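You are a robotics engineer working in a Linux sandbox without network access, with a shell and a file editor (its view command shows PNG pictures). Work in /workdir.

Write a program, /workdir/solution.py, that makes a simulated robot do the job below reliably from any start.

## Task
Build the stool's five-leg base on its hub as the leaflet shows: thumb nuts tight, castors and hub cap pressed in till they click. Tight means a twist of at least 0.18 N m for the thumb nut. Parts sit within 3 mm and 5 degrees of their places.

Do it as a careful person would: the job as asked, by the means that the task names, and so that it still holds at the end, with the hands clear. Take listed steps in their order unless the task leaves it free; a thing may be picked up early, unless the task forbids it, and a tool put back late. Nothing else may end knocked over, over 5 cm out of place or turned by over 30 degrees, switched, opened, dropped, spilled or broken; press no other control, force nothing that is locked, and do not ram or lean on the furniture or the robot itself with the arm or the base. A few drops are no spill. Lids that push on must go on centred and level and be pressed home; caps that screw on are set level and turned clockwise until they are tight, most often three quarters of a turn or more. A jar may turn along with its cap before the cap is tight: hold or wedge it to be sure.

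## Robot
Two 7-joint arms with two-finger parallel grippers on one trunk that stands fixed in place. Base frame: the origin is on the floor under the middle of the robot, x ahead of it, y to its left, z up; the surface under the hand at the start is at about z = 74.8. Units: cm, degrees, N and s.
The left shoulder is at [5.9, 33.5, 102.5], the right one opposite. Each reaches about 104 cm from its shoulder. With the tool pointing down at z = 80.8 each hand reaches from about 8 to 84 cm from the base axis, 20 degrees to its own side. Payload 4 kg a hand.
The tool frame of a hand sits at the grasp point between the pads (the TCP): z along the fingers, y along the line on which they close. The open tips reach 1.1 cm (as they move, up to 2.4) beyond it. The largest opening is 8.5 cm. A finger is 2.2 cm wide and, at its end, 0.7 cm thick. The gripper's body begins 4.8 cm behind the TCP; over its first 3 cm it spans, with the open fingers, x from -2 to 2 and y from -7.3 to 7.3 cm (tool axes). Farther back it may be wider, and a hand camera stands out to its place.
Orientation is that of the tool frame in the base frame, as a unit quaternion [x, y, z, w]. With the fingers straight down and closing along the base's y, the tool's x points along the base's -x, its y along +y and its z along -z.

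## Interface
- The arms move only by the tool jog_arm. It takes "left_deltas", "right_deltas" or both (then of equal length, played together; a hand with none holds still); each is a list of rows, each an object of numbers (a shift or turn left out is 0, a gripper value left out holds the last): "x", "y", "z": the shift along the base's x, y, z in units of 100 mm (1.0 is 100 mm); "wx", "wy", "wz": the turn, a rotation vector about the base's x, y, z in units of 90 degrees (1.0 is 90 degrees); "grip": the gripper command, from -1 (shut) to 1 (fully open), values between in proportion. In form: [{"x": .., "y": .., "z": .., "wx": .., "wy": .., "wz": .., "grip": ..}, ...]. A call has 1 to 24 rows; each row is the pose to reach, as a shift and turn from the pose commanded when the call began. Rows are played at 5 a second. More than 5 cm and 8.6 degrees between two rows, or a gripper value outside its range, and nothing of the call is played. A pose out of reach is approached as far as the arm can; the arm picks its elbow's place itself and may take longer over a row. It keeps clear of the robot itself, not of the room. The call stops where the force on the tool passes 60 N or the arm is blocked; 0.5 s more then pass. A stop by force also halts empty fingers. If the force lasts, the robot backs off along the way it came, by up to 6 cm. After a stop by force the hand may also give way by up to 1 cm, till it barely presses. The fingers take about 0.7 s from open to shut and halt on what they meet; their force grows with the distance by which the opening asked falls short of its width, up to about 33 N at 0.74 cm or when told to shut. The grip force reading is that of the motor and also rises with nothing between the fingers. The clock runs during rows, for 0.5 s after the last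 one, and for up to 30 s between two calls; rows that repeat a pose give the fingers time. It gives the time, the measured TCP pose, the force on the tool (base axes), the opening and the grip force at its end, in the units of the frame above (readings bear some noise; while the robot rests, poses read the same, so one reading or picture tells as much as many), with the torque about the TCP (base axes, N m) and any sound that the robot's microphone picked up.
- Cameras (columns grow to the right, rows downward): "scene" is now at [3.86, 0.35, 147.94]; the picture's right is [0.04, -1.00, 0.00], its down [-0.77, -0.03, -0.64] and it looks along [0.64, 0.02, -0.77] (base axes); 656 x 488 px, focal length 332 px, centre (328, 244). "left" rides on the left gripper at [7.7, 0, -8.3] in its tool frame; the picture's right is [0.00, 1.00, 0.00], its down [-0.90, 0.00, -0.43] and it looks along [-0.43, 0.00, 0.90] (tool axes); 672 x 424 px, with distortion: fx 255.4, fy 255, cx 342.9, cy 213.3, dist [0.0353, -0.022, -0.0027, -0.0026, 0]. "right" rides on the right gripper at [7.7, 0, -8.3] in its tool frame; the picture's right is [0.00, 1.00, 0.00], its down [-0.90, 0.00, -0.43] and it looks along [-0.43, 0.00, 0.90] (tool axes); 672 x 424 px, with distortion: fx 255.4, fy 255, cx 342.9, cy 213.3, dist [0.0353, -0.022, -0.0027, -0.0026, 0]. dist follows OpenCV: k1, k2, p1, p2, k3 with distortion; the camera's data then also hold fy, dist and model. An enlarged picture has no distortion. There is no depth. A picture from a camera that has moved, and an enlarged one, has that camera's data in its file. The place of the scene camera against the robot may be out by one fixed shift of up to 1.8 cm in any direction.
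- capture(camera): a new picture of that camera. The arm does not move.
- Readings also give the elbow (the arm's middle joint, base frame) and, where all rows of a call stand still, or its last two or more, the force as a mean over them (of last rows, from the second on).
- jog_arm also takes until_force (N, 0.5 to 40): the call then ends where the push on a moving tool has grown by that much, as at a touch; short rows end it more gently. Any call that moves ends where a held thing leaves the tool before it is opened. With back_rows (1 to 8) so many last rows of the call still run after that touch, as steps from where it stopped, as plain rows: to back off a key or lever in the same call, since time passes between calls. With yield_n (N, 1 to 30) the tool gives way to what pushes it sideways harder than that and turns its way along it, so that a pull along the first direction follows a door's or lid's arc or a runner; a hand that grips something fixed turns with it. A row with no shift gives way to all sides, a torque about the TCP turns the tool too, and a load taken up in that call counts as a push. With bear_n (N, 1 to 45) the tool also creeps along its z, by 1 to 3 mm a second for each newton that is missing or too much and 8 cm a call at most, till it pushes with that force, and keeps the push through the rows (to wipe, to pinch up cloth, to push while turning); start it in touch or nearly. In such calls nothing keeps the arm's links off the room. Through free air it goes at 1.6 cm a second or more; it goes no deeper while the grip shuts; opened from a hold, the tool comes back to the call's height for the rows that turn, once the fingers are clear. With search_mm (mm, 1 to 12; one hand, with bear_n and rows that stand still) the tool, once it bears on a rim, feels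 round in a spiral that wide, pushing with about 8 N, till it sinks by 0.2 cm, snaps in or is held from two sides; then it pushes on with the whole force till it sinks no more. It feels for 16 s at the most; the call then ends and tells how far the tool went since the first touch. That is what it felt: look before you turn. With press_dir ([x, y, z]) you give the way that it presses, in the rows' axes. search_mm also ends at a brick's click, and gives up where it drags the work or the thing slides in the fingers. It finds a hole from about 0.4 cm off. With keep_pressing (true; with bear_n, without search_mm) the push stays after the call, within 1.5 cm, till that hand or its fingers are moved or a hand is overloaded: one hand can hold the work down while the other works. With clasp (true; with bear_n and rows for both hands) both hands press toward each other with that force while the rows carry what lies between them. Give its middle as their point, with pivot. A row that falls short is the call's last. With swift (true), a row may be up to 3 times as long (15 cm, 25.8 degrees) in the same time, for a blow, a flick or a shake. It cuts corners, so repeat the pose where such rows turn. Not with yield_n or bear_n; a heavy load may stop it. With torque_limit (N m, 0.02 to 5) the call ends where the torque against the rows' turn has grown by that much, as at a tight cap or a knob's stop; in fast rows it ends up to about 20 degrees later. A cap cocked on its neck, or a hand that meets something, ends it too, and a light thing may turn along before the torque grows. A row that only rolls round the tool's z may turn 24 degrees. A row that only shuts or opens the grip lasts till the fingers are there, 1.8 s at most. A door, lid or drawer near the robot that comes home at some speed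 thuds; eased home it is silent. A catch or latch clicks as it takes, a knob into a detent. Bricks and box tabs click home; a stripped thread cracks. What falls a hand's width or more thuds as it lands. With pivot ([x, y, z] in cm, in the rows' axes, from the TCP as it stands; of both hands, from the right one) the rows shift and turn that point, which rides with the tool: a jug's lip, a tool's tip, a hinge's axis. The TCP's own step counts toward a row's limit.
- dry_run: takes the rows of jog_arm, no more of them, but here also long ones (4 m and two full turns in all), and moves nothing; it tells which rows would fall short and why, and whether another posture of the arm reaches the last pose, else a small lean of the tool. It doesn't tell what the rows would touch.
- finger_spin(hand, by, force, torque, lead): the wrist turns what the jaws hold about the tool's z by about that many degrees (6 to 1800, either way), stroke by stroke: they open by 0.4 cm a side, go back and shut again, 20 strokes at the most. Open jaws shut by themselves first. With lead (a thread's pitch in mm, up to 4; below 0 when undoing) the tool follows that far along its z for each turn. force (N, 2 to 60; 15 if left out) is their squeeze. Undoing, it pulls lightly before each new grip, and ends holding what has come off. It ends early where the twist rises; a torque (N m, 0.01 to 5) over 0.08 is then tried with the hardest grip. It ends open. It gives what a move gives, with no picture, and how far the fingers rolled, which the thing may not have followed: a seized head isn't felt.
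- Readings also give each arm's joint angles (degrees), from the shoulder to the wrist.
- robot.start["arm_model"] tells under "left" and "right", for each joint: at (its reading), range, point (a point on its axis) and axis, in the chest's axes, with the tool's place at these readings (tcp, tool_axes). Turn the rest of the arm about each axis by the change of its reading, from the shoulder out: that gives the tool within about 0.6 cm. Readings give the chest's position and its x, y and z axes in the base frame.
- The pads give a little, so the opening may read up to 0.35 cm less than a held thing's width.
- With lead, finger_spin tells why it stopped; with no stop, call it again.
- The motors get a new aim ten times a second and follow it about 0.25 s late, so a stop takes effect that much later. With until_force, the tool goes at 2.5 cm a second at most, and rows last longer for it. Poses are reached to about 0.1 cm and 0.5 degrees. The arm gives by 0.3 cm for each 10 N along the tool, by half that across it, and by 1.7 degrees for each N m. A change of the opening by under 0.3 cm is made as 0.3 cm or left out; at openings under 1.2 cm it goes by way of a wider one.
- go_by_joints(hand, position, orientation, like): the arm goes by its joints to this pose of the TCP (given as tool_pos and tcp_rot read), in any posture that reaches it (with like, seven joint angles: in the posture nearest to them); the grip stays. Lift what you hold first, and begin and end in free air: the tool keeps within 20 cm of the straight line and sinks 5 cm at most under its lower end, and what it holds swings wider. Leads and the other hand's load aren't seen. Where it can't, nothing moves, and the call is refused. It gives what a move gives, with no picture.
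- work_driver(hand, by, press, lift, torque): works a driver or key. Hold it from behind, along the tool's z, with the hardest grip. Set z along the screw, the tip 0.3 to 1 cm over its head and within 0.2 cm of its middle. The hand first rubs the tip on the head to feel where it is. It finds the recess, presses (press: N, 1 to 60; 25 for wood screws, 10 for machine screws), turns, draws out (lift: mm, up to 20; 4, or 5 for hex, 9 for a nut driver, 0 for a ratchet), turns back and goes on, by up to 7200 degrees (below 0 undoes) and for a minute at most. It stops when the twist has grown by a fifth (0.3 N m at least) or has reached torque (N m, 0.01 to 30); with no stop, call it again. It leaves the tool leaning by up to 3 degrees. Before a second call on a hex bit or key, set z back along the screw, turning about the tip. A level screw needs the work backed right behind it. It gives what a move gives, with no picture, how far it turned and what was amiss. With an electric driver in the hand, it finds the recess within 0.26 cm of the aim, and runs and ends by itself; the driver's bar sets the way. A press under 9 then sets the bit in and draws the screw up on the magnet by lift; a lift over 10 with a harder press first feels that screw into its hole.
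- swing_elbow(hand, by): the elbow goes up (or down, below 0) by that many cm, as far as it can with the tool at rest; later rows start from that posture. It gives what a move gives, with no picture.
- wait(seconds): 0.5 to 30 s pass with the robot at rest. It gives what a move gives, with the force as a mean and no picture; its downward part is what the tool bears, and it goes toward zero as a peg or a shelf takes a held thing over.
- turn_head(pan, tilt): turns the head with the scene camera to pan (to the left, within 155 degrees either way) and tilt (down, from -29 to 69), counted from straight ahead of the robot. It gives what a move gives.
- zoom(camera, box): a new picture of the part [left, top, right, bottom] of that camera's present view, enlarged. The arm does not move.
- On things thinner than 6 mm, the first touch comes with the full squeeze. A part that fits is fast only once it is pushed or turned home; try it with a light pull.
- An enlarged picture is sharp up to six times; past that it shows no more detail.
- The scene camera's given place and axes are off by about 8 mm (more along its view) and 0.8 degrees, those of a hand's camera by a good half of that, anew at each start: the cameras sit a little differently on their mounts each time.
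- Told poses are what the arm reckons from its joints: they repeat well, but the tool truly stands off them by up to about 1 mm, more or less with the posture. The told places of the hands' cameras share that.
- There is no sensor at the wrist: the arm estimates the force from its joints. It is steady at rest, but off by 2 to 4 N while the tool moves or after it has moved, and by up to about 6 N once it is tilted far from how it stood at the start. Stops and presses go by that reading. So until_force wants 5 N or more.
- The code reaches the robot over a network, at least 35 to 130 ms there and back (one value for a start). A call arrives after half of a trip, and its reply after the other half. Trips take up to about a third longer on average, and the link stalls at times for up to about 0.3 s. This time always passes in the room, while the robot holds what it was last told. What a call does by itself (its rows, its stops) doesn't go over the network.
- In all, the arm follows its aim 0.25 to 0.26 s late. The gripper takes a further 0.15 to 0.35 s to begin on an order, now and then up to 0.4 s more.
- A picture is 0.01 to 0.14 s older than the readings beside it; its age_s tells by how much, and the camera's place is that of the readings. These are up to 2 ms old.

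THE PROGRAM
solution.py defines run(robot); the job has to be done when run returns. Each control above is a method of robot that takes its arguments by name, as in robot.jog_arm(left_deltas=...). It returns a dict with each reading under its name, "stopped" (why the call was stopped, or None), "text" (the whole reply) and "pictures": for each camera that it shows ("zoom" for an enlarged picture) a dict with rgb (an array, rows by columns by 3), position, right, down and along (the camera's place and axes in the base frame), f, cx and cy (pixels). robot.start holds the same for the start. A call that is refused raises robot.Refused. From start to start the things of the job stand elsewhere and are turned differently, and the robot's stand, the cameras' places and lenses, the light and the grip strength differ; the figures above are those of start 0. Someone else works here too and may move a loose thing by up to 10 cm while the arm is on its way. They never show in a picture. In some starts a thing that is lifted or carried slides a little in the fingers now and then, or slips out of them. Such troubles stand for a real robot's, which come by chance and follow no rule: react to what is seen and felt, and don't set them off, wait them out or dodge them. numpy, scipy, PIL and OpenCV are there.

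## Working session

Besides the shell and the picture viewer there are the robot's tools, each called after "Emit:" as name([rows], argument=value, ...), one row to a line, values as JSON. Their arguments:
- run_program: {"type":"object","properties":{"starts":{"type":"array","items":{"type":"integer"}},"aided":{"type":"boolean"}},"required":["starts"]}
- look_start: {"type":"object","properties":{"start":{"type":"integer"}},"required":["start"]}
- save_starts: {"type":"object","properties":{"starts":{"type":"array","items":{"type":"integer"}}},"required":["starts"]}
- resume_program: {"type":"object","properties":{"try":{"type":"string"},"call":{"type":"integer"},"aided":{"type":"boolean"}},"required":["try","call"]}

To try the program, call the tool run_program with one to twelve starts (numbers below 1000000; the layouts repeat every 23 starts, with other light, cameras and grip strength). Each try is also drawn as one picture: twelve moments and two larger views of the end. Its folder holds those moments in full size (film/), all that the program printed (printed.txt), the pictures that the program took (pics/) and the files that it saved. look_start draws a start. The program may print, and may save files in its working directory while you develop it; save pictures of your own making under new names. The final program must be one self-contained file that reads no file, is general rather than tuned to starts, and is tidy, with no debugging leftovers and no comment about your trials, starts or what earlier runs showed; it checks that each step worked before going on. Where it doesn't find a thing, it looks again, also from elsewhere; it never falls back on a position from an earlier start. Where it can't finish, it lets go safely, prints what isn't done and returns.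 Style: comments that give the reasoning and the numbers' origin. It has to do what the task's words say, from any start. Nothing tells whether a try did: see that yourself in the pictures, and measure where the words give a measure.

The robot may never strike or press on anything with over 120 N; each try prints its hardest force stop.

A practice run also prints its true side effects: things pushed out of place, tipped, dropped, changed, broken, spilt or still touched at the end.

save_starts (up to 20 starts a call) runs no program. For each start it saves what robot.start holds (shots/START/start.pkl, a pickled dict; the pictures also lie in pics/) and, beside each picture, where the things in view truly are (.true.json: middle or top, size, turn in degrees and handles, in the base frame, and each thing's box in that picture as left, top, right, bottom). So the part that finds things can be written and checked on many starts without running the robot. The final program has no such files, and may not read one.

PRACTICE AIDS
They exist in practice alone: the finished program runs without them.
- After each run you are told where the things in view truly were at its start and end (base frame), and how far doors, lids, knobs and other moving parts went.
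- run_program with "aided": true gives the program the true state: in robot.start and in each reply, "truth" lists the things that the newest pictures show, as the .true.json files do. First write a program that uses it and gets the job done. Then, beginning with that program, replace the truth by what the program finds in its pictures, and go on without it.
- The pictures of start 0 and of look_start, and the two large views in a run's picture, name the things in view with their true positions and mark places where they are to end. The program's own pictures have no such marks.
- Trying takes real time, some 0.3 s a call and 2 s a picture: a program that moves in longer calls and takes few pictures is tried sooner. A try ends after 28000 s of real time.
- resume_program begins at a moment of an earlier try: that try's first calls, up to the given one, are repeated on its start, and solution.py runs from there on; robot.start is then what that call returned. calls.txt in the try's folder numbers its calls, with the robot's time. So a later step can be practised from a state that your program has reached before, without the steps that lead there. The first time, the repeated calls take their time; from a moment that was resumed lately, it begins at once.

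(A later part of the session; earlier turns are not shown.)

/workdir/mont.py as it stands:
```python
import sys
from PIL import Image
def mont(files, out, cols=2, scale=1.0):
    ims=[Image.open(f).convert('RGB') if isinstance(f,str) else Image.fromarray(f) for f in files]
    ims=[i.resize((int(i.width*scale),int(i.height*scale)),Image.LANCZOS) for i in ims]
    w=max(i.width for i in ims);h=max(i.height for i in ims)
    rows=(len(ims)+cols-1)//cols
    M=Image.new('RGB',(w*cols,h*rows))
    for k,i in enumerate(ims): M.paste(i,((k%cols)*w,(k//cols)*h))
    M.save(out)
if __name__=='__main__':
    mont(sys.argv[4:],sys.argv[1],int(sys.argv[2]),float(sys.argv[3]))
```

```bash
cd /workdir; cat dev/p20_shapes.py dev/p30_vision.py
```

```text
# ----------------------------------------------------------------------------------------------
# The things of the job. Their sizes were measured in enlarged pictures of the hand cameras.
# ----------------------------------------------------------------------------------------------

FIFTHS = turn(EZ, 72.0 * np.arange(5))
HUB_HEIGHT = 3.6  # of the hub's disc over the table
STUD_CIRCLE, STUD_TOP, TUBE_TOP = 5.2, 3.7, 3.95
LEG_LENGTH, LEG_HEIGHT = 12.8, 2.4  # from hole to hole, and upright
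RING_PLATE = 0.4
STEM_OFFSET, STEM_COLLAR, STEM_LENGTH = 1.7, 2.85, 1.92
CAP_PLUG = 0.87
RAIL_TOP = 3.26
RAIL_HOLES = pose([(7.5 * k, 0, RAIL_TOP) for k in range(-2, 3)])


def stand_pieces():
    """The hub on its jig. The origin is on top of the disc, and x points to a stud."""
    floor = 1.2 - HUB_HEIGHT
    corner = [(15.78 + 3 * np.cos(a), 3 * np.sin(a), 0) for a in np.radians([-36, -18, 0, 18, 36])]
    hub = [(0, -0.4), (7.05, -0.4), (7.05, 0), (2.36, 0), (2.36, TUBE_TOP), (1.93, TUBE_TOP), (1.93, 0), (0, 0)]
    pieces = [lathe(hub, STEEL), prism(carried(FIFTHS, corner).reshape(-1, 3)[:, :2], -HUB_HEIGHT, floor, WOOD)]
    for at in FIFTHS:
        pieces += [rod(0.29, 0, STUD_TOP, STEEL, 10, at @ shift(STUD_CIRCLE)),
                   block((14.9, 16.33), (-1.67, 1.67), (floor, 0), WOOD, at)]
        for side in (1, -1):
            pieces += [block((4.6, 6.58), (1.69 * side, 1.9 * side), (0, 0.97), STEEL, at),
                       block((14.9, 16.33), (1.4 * side, 1.73 * side), (0, 0.9), WOOD, at)]
    return pieces


def kit_pieces():
    """The kit's board, with a rail that has holes for castors, two bars for the ring, and pins for nuts."""
    pieces = [block((-17.8, 18.2), (-20, 3.3), (0, 0.8), WOOD), block((-16.3, 16.7), (-1.5, 1.5), (0.8, RAIL_TOP), WOOD)]
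    pieces += [rod(0.6, 1, RAIL_TOP + 0.01, BLACK, 14, shift(*hole[:2, 3])) for hole in RAIL_HOLES]
    pieces += [block((x - 0.5, x + 0.5), (-19, -7), (0.8, 1.6), WOOD) for x in (-13.8, -5.8)]
    pins = [(1.6, -9), (7.7, -9), (13.9, -9), (1.6, -16), (7.7, -16)]
    return pieces + [rod(0.25, 0.8, 1.4, WOOD, 6, shift(x, y)) for x, y in pins]


def leaflet_pieces():
    """A card that leans back. Its face is cut into strips, so that the height map follows its slope."""
    side = [(z, 0) for z in np.linspace(0, 30.4, 17)] + [(30.4, 0.3), (0, 0.3)]
    at = shift(z=0.15) @ turn(EY, 30) @ pose(rotation=np.array([EZ, EX, EY]).T)
    return [prism(side, -21.2, 21.2, PAPER, at)]


def leg_pieces():
    """The origin is at the bottom of the small hole, x points to the tip, and the ribs are up."""
    end = [(1.6 * np.cos(a), 1.6 * np.sin(a)) for a in np.radians(np.linspace(90, 270, 13))]
    pockets = [[(1.62, 1.2), (1.62, -1.29), (2.96, -1.24)], [(1.88, 1.28), (3.27, -1.22), (4.58, 1.17)],
               [(3.57, -1.21), (6.18, -1.09), (4.92, 1.16)], [(5.25, 1.14), (6.55, -1.15), (7.8, 1.02)],
               [(6.95, -1.06), (9.38, -0.95), (8.2, 1.1)], [(8.63, 0.99), (9.85, -1.05), (11.0, 0.88)],
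               [(10.32, -0.9), (11.38, -0.86), (11.38, 0.87)]]
    top = LEG_HEIGHT - 0.1, LEG_HEIGHT + 0.01
    return [prism(end + [(1.6, -1.6), (11.8, -1.14), (11.8, 1.14), (1.6, 1.6)], 0, LEG_HEIGHT, DARK),
            rod(1.35, 0, LEG_HEIGHT, DARK, 24, shift(LEG_LENGTH)),
            rod(0.345, -0.01, top[1], BLACK, 12), rod(0.575, *top, BLACK, 12, shift(LEG_LENGTH)),
            *(prism(pocket, *top, BLACK) for pocket in pockets)]


def ring_pieces():
    """The origin is under the middle, and x points to a hole. Open sheets leave the holes free."""
    t = RING_PLATE
    pieces = [lathe([(5.65, 0), (6.8, 0), (6.8, t), (5.65, t)], STEEL, 60),
              lathe([(4.75, t), (2.86, t), (2.86, 1.2), (2.45, 1.2), (2.45, 0), (4.75, 0)], STEEL, 40)]
    for at in FIFTHS:
        pieces += [lathe([(0.95, t), (0.36, t), (0.36, 0), (0.95, 0)], STEEL, 16, at=at @ shift(STUD_CIRCLE)),
                   lathe([(5.7, t), (4.7, t)], STEEL, 6, (6, 66), at), lathe([(4.7, 0), (5.7, 0)], STEEL, 6, (6, 66), at)]
    return pieces


def nut_pieces():
    """The origin is under the brass sleeve. The ten lobes of the knob are only 0.1 deep, and left out."""
    return [lathe([(0, 0), (0.68, 0), (0.68, 1.19), (1.3, 1.19), (1.3, 2.4), (0, 2.4)], [BRASS, BRASS, RED, RED, RED], 28)]


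def castor_pieces():
    """The origin is in the middle of the twin wheel, y along its axle; the stem points down, at x < 0."""
    axle = turn(EX, -90)
    half = [(1.77, 0.46), (2.0, 0.46), (2.0, 1.9), (1.92, 2.08), (1.74, 2.16), (1.475, 2.16), (0, 2.2)]
    paints = [GREY] * 5 + [DARK]
    tip = -STEM_COLLAR - STEM_LENGTH
    stem = [(0, tip), (0.445, tip), (0.545, tip + 0.12), (0.545, -STEM_COLLAR), (0.83, -STEM_COLLAR),
            (0.83, -2.56), (0.83, 0.04), (0, 0.04)]
    hood = [(2.05, -2.07), (2.3, -2.07), (2.3, 2.07), (2.05, 2.07), (2.05, -2.07)]
    return [lathe([(r, -y) for r, y in half[::-1]] + half, paints[::-1] + [DARK] + paints, 28, at=axle),
            lathe(hood, DARK, 14, (5.7, 174.3), axle),
            lathe(stem, [STEEL] * 5 + [DARK] * 2, 16, at=shift(-STEM_OFFSET))]


def cap_pieces():
    """The origin is under the plug."""
    return [lathe([(0, 0), (1.85, 0), (1.85, CAP_PLUG), (2.35, CAP_PLUG), (2.35, 1.65), (2.15, 1.8), (0, 1.8)], BLUE, 32)]


def finger_joint(opening):
    """A finger swings on a link of 5.715 cm: where that link ends (y, z in the tool frame), and its angle."""
    angle = np.arcsin(opening / 11.43 - 0.094)
    return np.array([1.27 + 5.715 * np.sin(angle), 5.715 * np.cos(angle) - 7.72]), angle


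def fingertip(opening):
    """How far the fingers reach beyond the TCP: 1.07 when open, 2.4 when shut."""
    return finger_joint(opening)[0][1] + 4.45


def finger_pieces(opening):
    """Both fingers with their links, drawn in the plane in which they swing."""
    joint, angle = finger_joint(opening)
    pad, tip = opening / 2, fingertip(opening)
    outer = joint + (1.79, -0.65)
    knuckle = np.array([3.06, -8.37]) + 3.17 * np.array([np.sin(angle + 0.99), np.cos(angle + 0.99)])

    def link(a, b, half):
        along = unit(b - a) * half
        across = np.array([-along[1], along[0]])
        return [a - along - across, b + along - across, b + along + across, a - along + across]

    plates = [([(pad, tip - 3.75), (pad + 0.75, tip - 3.75), (pad + 0.75, tip), (pad, tip)], 1.1),
              ([joint + (-0.6, -0.5), outer + (0.5, -0.5), outer + (0.5, 0.5), (pad + 1.5, tip - 2.3),
                (pad + 0.75, tip - 1.7), (pad + 0.2, tip - 3.75)], 1.35),
              (link(np.array([1.27, -7.72]), joint, 0.55), 1.95),
              (link(knuckle, outer, 0.55), 1.35), (link(np.array([3.06, -8.37]), knuckle, 0.6), 1.35)]
    plane = pose(rotation=np.array([EY, EZ, EX]).T)
    return [prism(outline, -half, half, GRIPPER, turn(EZ, side) @ plane) for outline, half in plates for side in (0, 180)]


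def body_pieces():
    """The gripper's body, the hand camera on its bracket, and the wrist."""
    return [block((-2, 2), (-3.8, 3.8), (-9, -6.2), GRIPPER), rod(3.9, -14.5, -8, GRIPPER, 12),
            block((3, 9.6), (-2.4, 2.4), (-12.5, -8.6), GRIPPER), rod(4.6, -33, -14.5, GRIPPER, 12),
            block((3, 8.5), (-4.8, 4.8), (-19, -14), GRIPPER)]


@functools.lru_cache(None)
def gripper_shape(opening):
    return Shape(finger_pieces(opening) + body_pieces())


# ----------------------------------------------------------------------------------------------
# Pictures. They are always read at points in space, so that lenses and zooms don't matter elsewhere.
# ----------------------------------------------------------------------------------------------

# Every picture is scaled so that the table and the wood have these colours.
STANDARD = {TABLE: (94, 114, 100), WOOD: (136, 119, 90)}
# The colours of the paints in pictures scaled that way, as means and spreads of three logarithms:
# brightness, red over green, and blue over green.
COLOURS = [(BLACK, (3.2, 0, 0), (0.4, 0.12, 0.12)), (DARK, (3.8, 0, 0), (0.4, 0.08, 0.08)),
           (GREY, (4.5, 0, 0), (0.3, 0.04, 0.05)), (STEEL, (4.8, 0.03, -0.04), (0.35, 0.04, 0.07)),
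           (RED, (4.2, 1.1, -0.1), (0.4, 0.3, 0.15)), (BRASS, (4.2, 0.2, -0.6), (0.5, 0.12, 0.25)),
           (BLUE, (4.4, -0.5, 0.45), (0.4, 0.15, 0.15)), (WOOD, (4.7, 0.13, -0.26), (0.3, 0.035, 0.05)),
           (TABLE, (4.65, -0.18, -0.12), (0.3, 0.04, 0.04)), (PAPER, (5.1, 0.03, -0.03), (0.2, 0.03, 0.04))]
LEVELS = 64  # per channel in the table of colours; their steps grow with the brightness, up to 400


def colour_features(rgb):
    logs = np.log(rgb + 10)
    return np.stack([logs.mean(-1), logs[..., 0] - logs[..., 1], logs[..., 2] - logs[..., 1]], -1)


@functools.lru_cache(None)
def paint_table():
    """For every colour, the logarithm of how well each paint explains it: 0 at best, and -3 at worst."""
    levels = ((np.arange(LEVELS) + 0.5) / LEVELS) ** 2 * 400
    features = colour_features(np.stack(np.meshgrid(levels, levels, levels, indexing="ij"), -1).reshape(-1, 3))
    density = np.zeros((len(features), ROOM + 1))
    for paint, mean, spread in COLOURS:
        # Long tails, since shadows and reflections throw colours far off.
        density[:, paint] += (1 + np.sum(((features - mean) / spread) ** 2, 1) / 6) ** -4.5 / np.prod(spread)
    table = np.log(0.05 + 0.95 * density / density.max(1, keepdims=True))
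    table[:, GRIPPER:] = 0
    return table.astype(np.float32)


def likeness(colours):
    level = np.minimum(np.sqrt(colours / 400) * LEVELS, LEVELS - 1).astype(np.int32)
    return paint_table()[level @ np.array([LEVELS ** 2, LEVELS, 1], np.int32)]


class Camera:
    def __init__(self, name):
        self.name = name
        self.mount = np.eye(4)  # where the camera truly is, seen from its told place


class Picture:
    """A whole picture of one camera, with the enlarged parts that were taken from the same place."""

    def __init__(self, camera, shot, offset=(0, 0, 0), gripper=None):
        axes = Rotation.from_matrix(np.column_stack([shot["right"], shot["down"], shot["along"]])).as_matrix()
        self.camera, self.told, self.gripper = camera, pose(shot["position"] + np.array(offset), axes), gripper
        self.balance = np.ones(3, np.float32)
        self.tiles = [(shot, cv2.GaussianBlur(shot["rgb"].astype(np.float32), (0, 0), 0.7))]

    @property
    def frame(self):
        return self.told @ self.camera.mount

    @property
    def eye(self):
        return self.frame[:3, 3]

    def add(self, shot):
        """An enlarged part has its own exposure: match it to the whole picture."""
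        image = cv2.GaussianBlur(shot["rgb"].astype(np.float32), (0, 0), 0.9)
        v, u = np.mgrid[10:image.shape[0] - 10:8, 10:image.shape[1] - 10:8]
        rays = np.stack([u - shot["cx"], v - shot["cy"], np.full(u.shape, shot["f"])], -1)
        whole = self.read(0, self.slopes(carried(self.frame, rays)).reshape(-1, 2))[0].mean(0)
        self.tiles.append((shot, image * whole / image[v, u].mean((0, 1))))

    def slopes(self, points):
        frame = self.frame
        local = (points - frame[:3, 3]) @ frame[:3, :3]
        # The lens formula folds back beyond a slope of about 2, which is outside every picture.
        return np.clip(local[..., :2] / np.maximum(local[..., 2:], 1e-3), -1.8, 1.8)

    def pixels(self, slopes, tile=0):
        shot = self.tiles[tile][0]
        x, y = slopes[..., 0], slopes[..., 1]
        if shot.get("dist") is not None:
            k1, k2, p1, p2, k3 = shot["dist"]
            r = x * x + y * y
            radial = 1 + r * (k1 + r * (k2 + r * k3))
            x, y = x * radial + 2 * p1 * x * y + p2 * (r + 2 * x * x), y * radial + p1 * (r + 2 * y * y) + 2 * p2 * x * y
        return np.stack([shot["f"] * x + shot["cx"], shot.get("fy", shot["f"]) * y + shot["cy"]], -1)

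    def read(self, tile, slopes):
        """The colours of one tile along these slopes, and which of them lie inside it."""
        image = self.tiles[tile][1]
        uv = self.pixels(slopes, tile) - 0.5
        inside = np.all((uv > 1) & (uv < np.array(image.shape[1::-1]) - 2), 1)
        grid = np.resize(uv.astype(np.float32), (len(uv) // 1000 + 1, 1000, 2))
        return cv2.remap(image, grid, None, cv2.INTER_LINEAR).reshape(-1, 3)[:len(uv)], inside

    def colours(self, points):
        """The colours toward points of space, and the focal length that they were seen with (0: not seen)."""
        slopes = self.slopes(points).reshape(-1, 2)
        colours, focal = np.zeros((len(slopes), 3), np.float32), np.zeros(len(slopes))
        for tile in sorted(range(len(self.tiles)), key=lambda k: -self.tiles[k][0]["f"]):
            open_ = np.flatnonzero(focal == 0)
            if len(open_):
                values, inside = self.read(tile, slopes[open_])
                colours[open_[inside]], focal[open_[inside]] = values[inside], self.tiles[tile][0]["f"]
        return (colours * self.balance).reshape(points.shape), focal.reshape(points.shape[:-1])

    def set_balance(self, scene):
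        """Takes out exposure and colour cast, by the places that should show the table or the wood."""
        x, y = np.meshgrid(np.linspace(-1.2, 1.2, 60), np.linspace(-0.8, 0.8, 40))
        points = carried(self.frame, np.column_stack([x.ravel(), y.ravel(), np.ones(x.size)]))
        colours, focal = self.colours(points)
        paint = np.where(focal > 0, scene.sight(self, points)[1], ROOM)
        table, wood = colours[paint == TABLE], colours[paint == WOOD]
        if len(table):
            # Unknown things may cover much of the table, but it is the greenest thing of any size.
            red = colour_features(table)[:, 1]
            table = table[np.abs(red - np.percentile(red, 20)) < 0.06]
        ratios = np.concatenate([STANDARD[TABLE] / (table + 1), STANDARD[WOOD] / (wood + 1)])
        if len(ratios) > 10:
            level = np.exp(np.log(ratios).mean(1, keepdims=True))
            self.balance = (self.balance * np.median(level) * np.median(ratios / level, 0)).astype(np.float32)


# ----------------------------------------------------------------------------------------------
# Fitting a shape's edges to pictures
# ----------------------------------------------------------------------------------------------

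Edges = collections.namedtuple("Edges", "points outward length pixel miss fitting")


def match_edges(scene, picture, thing, T, reach, count=300):
    """Looks for the edges of a thing, supposed at T, up to reach cm from where they should show.

    For points on the edges it gives the way outward, the length that they stand for, the size of a
    pixel there, how far outward the picture has the edge, and how well that fits the paints (0 to 1).
    """
    eye = picture.eye
    points, outward, length, inner, outer = thing.kind.shape.outline(carried(inverse(T), eye), count)
    points, outward = carried(T, points), outward @ T[:3, :3].T
    distance, focal = np.linalg.norm(points - eye, axis=1), picture.colours(points)[1]
    depth, behind = scene.sight(picture, points + 0.12 * outward, thing)
    outer = np.where(outer < 0, behind, outer)
    keep = (focal > 0) & (depth > 1 - 0.4 / distance) & (outer != GRIPPER) & ((inner != outer) | (inner == STEEL))
    points, outward, inner, outer = points[keep], outward[keep], inner[keep], outer[keep]
    pixel = distance[keep] / focal[keep]
    step = np.maximum(reach / 10, 0.8 * pixel)[:, None]
    offsets = np.arange(-13, 14) * step
    line = points[:, None] + offsets[..., None] * outward[:, None]
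    aside = (np.cross(unit(points - eye), outward) * step)[:, None]
    colours, focal = picture.colours(np.stack([line - aside, line + aside]))
    colours, rows = colours.mean(0), np.arange(len(points))
    # An edge is a peak of the change of colour; it counts the more, the better the paints on its sides fit.
    change = np.linalg.norm(colours[:, 4:-2] - colours[:, 2:-4], axis=2) / (colours.mean((1, 2))[:, None] + 25)
    like = likeness(colours)
    side = ndimage.uniform_filter1d(like[rows, :, inner] - like[rows, :, outer], 3, axis=1)
    fitting = np.where((inner == STEEL)[:, None], 0.6, 0.08) + np.clip(side[:, 1:-5] - side[:, 5:-1], 0, 1)
    fitting = np.minimum(fitting, 1) * np.minimum(change / 0.12, 1) * (focal > 0).all((0, 2))[:, None]
    peak = change == ndimage.maximum_filter1d(change, 3, axis=1)
    peak[:, [0, -1]] = False
    near = np.exp(-0.5 * (offsets[:, 3:-3] / np.maximum(0.6 * reach, 2 * pixel)[:, None]) ** 2)
    k = np.argmax(peak * fitting * near * change ** 0.5, 1).clip(1, 19)
    a, b, c = change[rows, k - 1], change[rows, k], change[rows, k + 1]
    miss = offsets[rows, k + 3] + step[:, 0] * np.clip(0.5 * (a - c) / np.minimum(a - 2 * b + c, -1e-6), -1, 1)
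    return Edges(points, outward, length[keep], pixel, miss, (peak * fitting)[rows, k])


def leeway(shifts, turns, shift_axes=np.eye(4), turn_axes=np.eye(4)):
    """How far a pose may be off, along and about the axes of some frames: one way of being off per column."""
    return block_diag(shift_axes[:3, :3] * shifts, turn_axes[:3, :3] * turns)


def fit(scene, pictures, thing, T, spread, reaches, mount_spread=leeway(0, 0), count=300):
    """The pose near T at which the thing's edges best lie on those in the pictures.

    The spreads are leeways: of the thing about its middle, and of the mount of the pictures' camera,
    which is corrected along with it.
    """
    camera, spread, total = pictures[0].camera, block_diag(spread, mount_spread), np.zeros(12)
    for reach in reaches:
        centre = carried(T, thing.kind.shape.middle)
        matches = [match_edges(scene, picture, thing, T, reach, count) for picture in pictures]
        rows = np.vstack([np.hstack([m.outward, np.radians(np.cross(m.points - centre, m.outward)),
                                     -m.outward @ picture.frame[:3, :3],
                                     np.radians(np.cross(m.outward, m.points - picture.eye) @ picture.frame[:3, :3])])
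                          for picture, m in zip(pictures, matches)]) @ spread
        edges = Edges(*map(np.concatenate, zip(*matches)))
        scale, weight = np.maximum(reach / 4, 0.7 * edges.pixel), edges.fitting * edges.length ** 0.5
        # The errors of neighbouring points are alike, so a picture counts as only 25 of them.
        weight *= 25 * len(pictures) / (weight.sum() + 5) / scale ** 2
        step = np.zeros(12)
        for widen in (3, 2, 1, 1):
            trusted = rows.T * weight / (1 + ((edges.miss - rows @ step) / (widen * scale)) ** 2) ** 2
            step = np.linalg.solve(trusted @ rows + np.eye(12), trusted @ edges.miss - total)
        total += step
        T = pose(centre) @ nudge((spread @ step)[:6]) @ pose(-centre) @ T
        camera.mount = camera.mount @ nudge((spread @ step)[6:])
    return T


def edge_evidence(scene, picture, thing, T):
    """The length of the thing's edges that the picture shows where they should be, and of all in view."""
    edges = match_edges(scene, picture, thing, T, 0.15, 400)
    close = np.exp(-0.5 * (edges.miss / (0.04 + 0.7 * edges.pixel)) ** 2)
    return np.sum(edges.length * edges.fitting * close), edges.length.sum() + 0.5
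```

```bash
cd /workdir; cat dev/p40_scene.py; cat dev/lab.py; cat tmp/t6.py
```

```text
# ----------------------------------------------------------------------------------------------
# The scene: what is known to be on the table, and finding what isn't yet
# ----------------------------------------------------------------------------------------------

SIDE = 29  # a template is this many cells wide
ROLLS = np.arange(0.0, 360, 10)


def frame_along(way):
    """A pose whose z points this way."""
    return swing(EZ, way)


def square(cells, size):
    """A square grid of points in the plane z = 0, with x growing along each row."""
    steps = (np.arange(cells) - (cells - 1) / 2) * size
    x, y = np.meshgrid(steps, steps)
    return np.stack([x, y, 0 * x], -1)


class Kind:
    """A sort of thing: its shape, how many there are, and which of its axes is up when it lies flat."""

    def __init__(self, name, pieces, count, rests, round_=False, spacing=0.3):
        self.name, self.shape, self.count, self.round = name, Shape(pieces, spacing), count, round_
        self.rests = np.array(rests, float)
        self.paints = np.unique(self.shape.paints)
        self.cell = 2 * self.shape.radius / (SIDE - 1)

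    def templates(self):
        """Frames that look at the shape from all round, and where each of them sees each paint."""
        if self.round:
            frames = turn(EY, np.arange(0.0, 181, 10))
        else:
            # A spiral spreads 160 ways evenly, about 16 degrees apart.
            k = np.arange(160) + 0.5
            frames = turn(EZ, 137.508 * k) @ turn(EY, np.degrees(np.arccos(1 - k / 80)))
        grid, far, seen = square(SIDE, self.cell).reshape(-1, 3), 40 * self.shape.radius, []
        for frame in frames[:, :3, :3]:
            face = self.shape.cast(self.shape.middle - far * frame[:, 2], (grid + far * EZ) @ frame.T)[1]
            seen.append((face >= 0) & (self.shape.paints[face] == self.paints[:, None]))
        return frames, np.array(seen, np.float32).reshape(len(frames), -1)

    def tilt(self, T):
        """How far a pose is from lying flat."""
        return np.min([angle_between(T[..., 2, :3], rest) for rest in self.rests], 0)

    def levelled(self, T):
        rest = self.rests[np.argmax(self.rests @ T[2, :3])]
        centre = pose(carried(T, self.shape.middle))
        return centre @ swing(T[:3, :3] @ rest, EZ) @ inverse(centre) @ T


STAND = Kind("hub", stand_pieces(), 1, [EZ], spacing=0.5)
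KIT = Kind("kit", kit_pieces(), 1, [EZ], spacing=0.7)
LEAFLET = Kind("leaflet", leaflet_pieces(), 1, [EZ], spacing=1)
LEG = Kind("leg", leg_pieces(), 5, [EZ, -EZ, EY, -EY])
RING = Kind("clamp ring", ring_pieces(), 1, [EZ, -EZ], round_=True)
NUT = Kind("thumb nut", nut_pieces(), 5, [EZ, -EZ], round_=True)
CASTOR = Kind("castor", castor_pieces(), 5, [EY, -EY])
CAP = Kind("hub cap", cap_pieces(), 1, [EZ, -EZ], round_=True)
FIXTURES, PARTS = (STAND, KIT, LEAFLET), (LEG, RING, NUT, CASTOR, CAP)


class Thing:
    def __init__(self, kind, T):
        self.kind, self.pose = kind, T
        self.fixed = kind in FIXTURES  # also true of a part once it is in its seat
        self.score = self.colour = self.edges = 0.0  # how well it explains the picture that it was found in

    @property
    def likely(self):
        return self.colour > 0.2 and self.colour / 3 + self.edges > 0.6

    @property
    def centre(self):
        return carried(self.pose, self.kind.shape.middle)


class Heights:
    """A map of the top of everything. What lies under an overhang counts as filled."""

    CELL, CORNER, CELLS = 0.2, np.array([-10.0, -95.0]), (950, 650)

    def __init__(self, scene, things):
        self.top = np.full(self.CELLS, scene.table_height, np.float32)
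        # The wall is right behind the table.
        self.top[:, int(self.cell(scene.table.max(0))[0]):] = 200
        quads = np.concatenate([carried(t.pose, t.kind.shape.quads[t.kind.shape.normals @ t.pose[2, :3] > 0.01])
                                for t in things] + [np.zeros((0, 4, 3))])
        heights, corners = quads[..., 2].max(1), np.round(16 * self.cell(quads)).astype(np.int32)
        for k in np.argsort(heights):
            cv2.fillConvexPoly(self.top, corners[k], float(heights[k]), shift=4)
        self.grown = {0: self.top}

    def cell(self, points):
        return (points[..., :2] - self.CORNER) / self.CELL

    def rise(self, points, margin=0):
        """How far the points lie under the map, with everything grown sideways by the margin (or shrunk)."""
        if margin not in self.grown:
            size = 2 * round(abs(margin) / self.CELL) + 1
            disc = cv2.getStructuringElement(cv2.MORPH_ELLIPSE, (size, size))
            self.grown[margin] = (cv2.dilate if margin > 0 else cv2.erode)(self.top, disc)
        x, y = np.moveaxis((self.cell(points) + 0.5).astype(int), -1, 0)
        return self.grown[margin][y.clip(0, self.CELLS[0] - 1), x.clip(0, self.CELLS[1] - 1)] - points[..., 2]


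class Scene:
    def __init__(self):
        # The task's figure for the height, and the area in reach, serve till the table has been seen.
        self.table_height = 74.5
        self.table = np.array([(30.0, -55), (85, -55), (85, 55), (30, 55)])
        self.things = []

    def all(self, kind):
        return [thing for thing in self.things if thing.kind is kind]

    def loose(self, kind=None):
        return [thing for thing in self.things if not thing.fixed and kind in (None, thing.kind)]

    def within_table(self, points):
        """How far points lie inside the table's edge."""
        along = unit(np.roll(self.table, -1, 0) - self.table)
        inward = np.column_stack([-along[:, 1], along[:, 0]])
        return np.min(points[..., :2] @ inward.T - np.sum(self.table * inward, 1), -1)

    def sight(self, picture, points, without=None):
        """What should show toward these points: its distance, as a share of theirs, and its paint."""
        eye = picture.eye
        rays = points - eye
        depth = (self.table_height - eye[2]) / np.minimum(rays[:, 2], -1e-6)
        paint = np.where(self.within_table(eye + depth[:, None] * rays) > 0.3, TABLE, ROOM)
        ways = unit(rays)
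        bodies = [(thing.kind.shape, thing.pose) for thing in self.things if thing is not without]
        for shape, T in bodies + ([picture.gripper] if picture.gripper else []):
            to_middle = carried(T, shape.middle) - eye
            tangent = to_middle @ to_middle - shape.radius ** 2
            near = np.flatnonzero(ways @ to_middle > (np.sqrt(tangent) if tangent > 0 else -np.inf))
            if len(near):
                far, face = shape.cast(carried(inverse(T), eye), rays[near] @ T[:3, :3])
                first = far < depth[near]
                depth[near[first]], paint[near[first]] = far[first], shape.paints[face[first]]
        return depth, paint

    def gains(self, picture, grid, without=None):
        """Toward a grid of points: how much better each paint explains the colour than the known things do."""
        colours, focal = picture.colours(grid)
        depth, paint = (a.reshape(focal.shape) for a in self.sight(picture, grid.reshape(-1, 3), without))
        like = likeness(colours)
        # A paint that should show in the next cell will do too, as nothing is known quite exactly.
        expected = ndimage.maximum_filter(paint[..., None] == np.arange(ROOM + 1), (3, 3, 1))
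        gain = like - np.where(expected, like, -9).max(-1, keepdims=True)
        gain[(focal == 0) | expected[..., PAPER:].any(-1)] = 0
        return gain, depth

    def find_table(self, picture):
        """The table's edge is the smallest rectangle round the largest patch of its colour."""
        grid = square(400, 0.5) + (60, 0, self.table_height)
        colours, focal = picture.colours(grid)
        green = ndimage.binary_opening((likeness(colours)[..., TABLE] > -0.3) & (focal > 0), iterations=2)
        patches, count = ndimage.label(green)
        sizes = np.bincount(patches.ravel(), minlength=count + 2)[1:]
        large = np.isin(patches, 1 + np.flatnonzero(sizes > 0.1 * sizes.max()))
        if large.any():
            self.table = cv2.boxPoints(cv2.minAreaRect(grid[large][:, :2].astype(np.float32))).astype(float)

    def guesses(self, picture, kind, seed):
        """Poses of this kind of thing near the seed that its templates suggest, the best first, with their gains."""
        frames, templates = kind.templates
        for stride, span in ((2, 6), (1, 2)):
            # The grid is square to the line of sight, but laid level, which takes the perspective out of flat things.
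            view = pose(seed) @ frame_along(unit(seed - picture.eye))
            size = 2 * int(0.71 * SIDE + 1.42 * stride * span) + 1
            grid = carried(view, square(size, kind.cell))
            grid -= (grid[..., 2:] - seed[2]) * view[:3, 2] / view[2, 2]
            gain = np.ascontiguousarray(self.gains(picture, grid)[0][..., kind.paints])
            side, scores = SIDE + 2 * stride * span, []
            for roll in turn(EZ, ROLLS)[:, :2, :2]:
                warp = np.column_stack([roll, (size - 1) / 2 - roll.sum(1) * (side - 1) / 2])
                rolled = cv2.warpAffine(gain, warp, (side, side), flags=cv2.INTER_LINEAR | cv2.WARP_INVERSE_MAP)
                windows = np.lib.stride_tricks.sliding_window_view(np.atleast_3d(rolled), (SIDE, SIDE), (0, 1))
                scores.append(windows[::stride, ::stride].reshape(-1, templates.shape[1]) @ templates.T)
            scores = np.array(scores) * kind.cell ** 2
            rolls = (view @ turn(EZ, ROLLS))[:, None]
            poses = rolls @ inverse(frames)
            scores, place = scores.max(1), scores.argmax(1)
            middles = (rolls[..., :3, :3] @ square(2 * span + 1, stride * kind.cell).reshape(-1, 3, 1)[place])[..., 0]
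            middles += seed - middles[..., 2:] * view[:3, 2] / view[2, 2]
            poses[..., :3, 3] = middles - poses[..., :3, :3] @ kind.shape.middle
            if kind in FIXTURES:
                # Fixtures stand upright and face the worker's side of the table.
                scores[(kind.tilt(poses) > 13) | (np.abs(heading(poses[..., :3, 0])) > 40)] = -np.inf
            order = np.argsort(-scores, None)
            seed = middles.reshape(-1, 3)[order[0]]
        return poses.reshape(-1, 4, 4)[order], scores.ravel()[order]

    def rested(self, picture, kind, T):
        """The pose moved along the line of sight till its lowest points rest on the table or on something fixed."""
        way = carried(T, kind.shape.middle) - picture.eye
        points = carried(T, kind.shape.edge_points)
        points = points[points[:, 2] < points[:, 2].min() + 0.3]
        moves = (self.table_height - points[:, 2].min() + np.arange(0, 10, 0.05))[:, None] * way / way[2]
        if kind in FIXTURES:
            return pose(moves[0]) @ T
        # The map is shrunk, so that a thing that lies against a side isn't lifted onto it.
        clear = self.ground.rise(points[::2] + moves[:, None], -0.2 if kind is RING else -0.6).max(1) < 0.03
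        return pose(moves[np.argmax(clear)]) @ T

    def appraise(self, picture, kind, T):
        """A thing at this pose, with a score for how well it explains the picture."""
        thing, eye = Thing(kind, T), picture.eye
        grid = carried(pose(thing.centre) @ frame_along(unit(thing.centre - eye)), square(43, kind.cell / 1.4))
        gain, known = self.gains(picture, grid)
        depth, face = kind.shape.cast(carried(inverse(T), eye), (grid.reshape(-1, 3) - eye) @ T[:3, :3])
        gain = gain.reshape(len(face), -1)[np.arange(len(face)), kind.shape.paints[face]]
        gain = gain[depth < known.ravel() + 1 / np.linalg.norm(thing.centre - eye)]
        shown, length = edge_evidence(self, picture, thing, T)
        thing.colour, thing.edges = gain.sum() / max(1, np.sum(face >= 0)), shown / length
        # Sizes count as at the table's distance, or else a pose would gain just by being farther away.
        scale = (eye[2] - self.table_height) / (eye[2] - thing.centre[2])
        # A quarter of any edges meet some edge of the picture by chance.
        thing.score = gain.sum() * (scale * kind.cell / 1.4) ** 2 + 2 * scale * (shown - 0.25 * length)
        return thing

    def settle(self, picture, kind, T, flat):
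        """The thing that comes of fitting a guess to the picture, lying flat or any way up."""
        wide = max(0.45, 2.2 * kind.cell)
        thing = Thing(kind, self.rested(picture, kind, kind.levelled(T) if flat else T))
        view, turns = frame_along(unit(thing.centre - picture.eye)), (0, 0, 10) if flat else 12
        spread = leeway((wide, wide, 0), turns) if kind in FIXTURES else leeway((wide, wide, 0.5), turns, view)
        T = fit(self, [picture], thing, thing.pose, spread, (wide, wide, 0.7 * wide, 0.45 * wide), count=200)
        if kind is RING:
            T = T @ turn(EZ, ring_turn(picture, T))
        T = fit(self, [picture], thing, T, spread, (0.3 * wide, 0.2, 0.12), count=250)
        # One picture tells the distance only by the size; the surface under the thing tells it better.
        on_surface = self.rested(picture, kind, T)
        if abs(on_surface[2, 3] - T[2, 3]) < 0.02 * np.linalg.norm(thing.centre - picture.eye):
            T = on_surface
        return self.appraise(picture, kind, T)

    def identify(self, picture, seed, kinds):
        """The thing of one of these kinds that best explains what shows at the seed, or None."""
        guesses = {kind: self.guesses(picture, kind, seed) for kind in kinds}
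        top = max(scores[0] for _, scores in guesses.values())
        best = None
        for flat, (kind, (poses, scores)) in itertools.product((True, False), guesses.items()):
            if not flat and (kind in FIXTURES or (best and best.edges > 0.75)):
                continue
            left = poses[(scores > max((0.5 if flat else 0.75) * top, 1)) & (kind.tilt(poses) < (16 if flat else 180))]
            for _ in range(6 if kind is LEG and flat else 4):
                if len(left):
                    thing = self.settle(picture, kind, left[0], flat)
                    # Most things lie flat, so any other pose has to be clearly better.
                    thing.score *= 1 if flat else 0.93
                    if thing.likely and thing.score > (best.score if best else 0):
                        best = thing
                    left = left[turned_apart(kind, left, left[0]) > (12 if kind in FIXTURES else 30)]
        return best

    def search(self, picture, kinds, centre=(60, 0), radius=75):
        """Adds the things of these kinds that show within the radius and that aren't known yet."""
        size = 0.4 if kinds is PARTS else 1.0
        grid = square(2 * int(radius / size), size) + (*centre[:2], self.table_height + 2)
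        grid = grid[:, self.within_table(grid).max(0) > -3]
        tried = np.zeros(grid.shape[:2], bool)
        gain = self.gains(picture, grid)[0]
        while grid.size:
            missing = [kind for kind in kinds if len(self.all(kind)) < kind.count]
            if not missing:
                return
            strength = [ndimage.gaussian_filter(gain[..., kind.paints].max(-1).clip(0), 0.25 * min(kind.shape.radius, 4 if kinds is PARTS else 20) / size)
                        for kind in missing]
            strongest = np.max(strength, 0) * ~tried
            at = np.unravel_index(np.argmax(strongest), tried.shape)
            if strongest[at] < 0.9:
                return
            thing = self.identify(picture, grid[at], [k for k, s in zip(missing, strength) if s[at] > 0.5 * strongest[at]])
            tried |= np.linalg.norm(grid - grid[at], axis=-1) < 4 * size
            if thing:
                self.things.append(thing)
                gain = self.gains(picture, grid)[0]


def turned_apart(kind, poses, T):
    """By how many degrees poses of a kind differ from T in a way that matters."""
    if kind.round:
        return angle_between(poses[..., :3, 2], T[:3, 2])
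    return np.linalg.norm(step_of(inverse(T) @ poses)[..., 3:], axis=-1)


def ring_turn(picture, T):
    """By how much the ring has to be turned for its holes to lie where the plate shows five spots."""
    radii = np.array([(STUD_CIRCLE + step, 0, RING_PLATE) for step in (-0.7, 0, 0.7)])
    colours, focal = picture.colours(carried(T @ turn(EZ, np.arange(360.0)), radii))
    spots = np.min([np.abs(colours[:, 1] - colours[:, k]).sum(1) for k in (0, 2)], 0) * (focal > 0).all(1)
    return np.argmax(ndimage.uniform_filter1d(np.sqrt(spots).reshape(5, 72).sum(0), 7, mode="wrap"))
import sys,glob,pickle,time,json
sys.path.insert(0,'/workdir')
from mont import mont
for f in sorted(glob.glob('/workdir/dev/p[0-9][0-9]_*.py')): exec(compile(open(f).read(),f,'exec'))
np.set_printoptions(precision=2,suppress=True,linewidth=170)
def load(run,start='*'):
    S=pickle.load(open(sorted(glob.glob(f'/workdir/runs/{run:03d}_start{start}'))[0]+'/shots.pkl','rb'))
    return {s['tag']:s for s in S}
def overlay(scene,pic,tile=0,things=None,grip=False,scale=1,bright=1):
    im=np.clip(pic.tiles[tile][1]*pic.balance*bright,0,255).astype(np.uint8)
    im=cv2.resize(im,None,fx=scale,fy=scale,interpolation=cv2.INTER_CUBIC)
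    B=[(t.kind.shape,t.pose) for t in (scene.things if things is None else things)]+([pic.gripper] if grip and pic.gripper else [])
    for sh,T in B:
        if sh is (pic.gripper or [0])[0]: P=sh.edge_points[sh.cast(carried(inverse(T),pic.eye),sh.edge_points-carried(inverse(T),pic.eye))[0]>.99]
        else: P=sh.outline(carried(inverse(T),pic.eye),2000)[0]
        for u in (pic.pixels(pic.slopes(carried(T,P)),tile)*scale-.5): cv2.circle(im,(int(u[0]*16),int(u[1]*16)),8,(255,0,255),-1,cv2.LINE_AA,4)
    return im
def top(scene,pic,c=(60,0),half=(36,70),size=.1,things=None):
    x,y=np.meshgrid(np.arange(half[0],-half[0],-size)+c[0],np.arange(half[1],-half[1],-size)+c[1],indexing='ij')
    z=scene.table_height+1.5
    im=np.clip(pic.colours(np.stack([x,y,0*x+z],-1))[0],0,255).astype(np.uint8)
    def px(P):
        P=pic.eye+(P-pic.eye)*((z-pic.eye[2])/(P[:,2:]-pic.eye[2])); return np.c_[(half[1]+c[1]-P[:,1])/size,(half[0]+c[0]-P[:,0])/size]
    for t in (scene.things if things is None else things):
        sh=t.kind.shape
        for u in px(carried(t.pose,sh.outline(carried(inverse(t.pose),pic.eye),2000)[0])): cv2.circle(im,(int(u[0]*16),int(u[1]*16)),6,(255,0,255),-1,cv2.LINE_AA,4)
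    cv2.polylines(im,[px(np.c_[scene.table,[scene.table_height]*4]).astype(np.int32)],True,(255,255,0))
    return im
def head(s):
    S=load(10 if s in(3,8,9) else 11,s); pic=Picture(Camera('scene'),S['full'])
    for t in S:
        if t[0]=='t' and t!='truth': pic.add(S[t])
    tr=S['truth']['truth']
    while isinstance(tr,dict): tr=tr.get('things') or tr.get('scene')
    return S,pic,tr

def tpose(t):
    return np.array(t['centre'])
NAMES={'stool leg':LEG,'clamp ring':RING,'thumb nut':NUT,'stool castor':CASTOR,'hub cap':CAP}
def tcentre(th):
    return carried(th.pose,{LEG:(6.25,0,1.2),CASTOR:(0,0,-1.4),NUT:(0,0,1.2),RING:(0,0,.6),CAP:(0,0,.9)}[th.kind])
def survey0(s):
    S,pic,tr=head(s); sc=Scene()
    pic.set_balance(sc); sc.find_table(pic); pic.set_balance(sc)
    sc.search(pic,FIXTURES); pic.set_balance(sc)
    sc.ground=Heights(sc,sc.things); sc.search(pic,PARTS)
    return S,pic,tr,sc
def compare(sc,tr,tol=.6,ttol=8,align=True):
    pairs=[]; out=[]
    for t in tr:
        k=NAMES.get(t['name']); L=sc.all(k)
        if not L: out.append('MISSING '+t['name']); continue
        th=min(L,key=lambda th:np.linalg.norm(tcentre(th)-t['centre'])); pairs.append((t,th,tcentre(th)-t['centre']))
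    D=np.array([p[2] for p in pairs]); A=np.array([[1,*p[0]['centre'][:2]] for p in pairs])
    if align:
        w=(np.linalg.norm(D-np.median(D,0),axis=1)<1.5)*1.
        for _ in range(4):
            R=D-A@np.linalg.lstsq(A*w[:,None],D*w[:,None],rcond=None)[0]; w=1/(1+(np.linalg.norm(R,axis=1)/.3)**2)
        D=R
    for (t,th,_),d in zip(pairs,D):
        tilt=angle_between(th.pose[:3,2],EZ); dy=wrapped(heading(th.pose[:3,0])-t['yaw']) if th.kind is LEG else 0
        if np.linalg.norm(d)>tol or abs(tilt-t['tilt'])>ttol or abs(dy)>4: out.append('%s@%s d%s tilt %.0f/%d dy %.0f c%.1f e%.2f'%(th.kind.name,t['centre'],d.round(1),tilt,t['tilt'],dy,th.colour,th.edges))
    return out
import os; os.environ['OPENBLAS_NUM_THREADS']='1'
exec(open('/workdir/dev/lab.py').read())
cv2.setNumThreads(1)
def one(s):
    t0=time.time(); S,pic,tr,sc=survey0(s)
    fx=' '.join('%s %s %.0f c%.1f e%.2f'%(t.kind.name,t.pose[:2,3].round(0),heading(t.pose[:3,0]),t.colour,t.edges) for t in sc.things if t.fixed)
    pickle.dump(([(t.kind.name,t.pose,t.edges) for t in sc.things],sc.table,pic.balance),open(f'tmp/sv{s}.pkl','wb'))
    mont([top(sc,pic,c=(65,0),half=(40,65))],f'tmp/top{s}.png',1,1)
    return f'{s} t{time.time()-t0:.0f} n{len(sc.loose())} '+fx+''.join('\n     '+o for o in compare(sc,tr))
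from multiprocessing import Pool
for r in Pool(2).imap(one,[int(a) for a in sys.argv[1:]] or range(12)): print(r)
```

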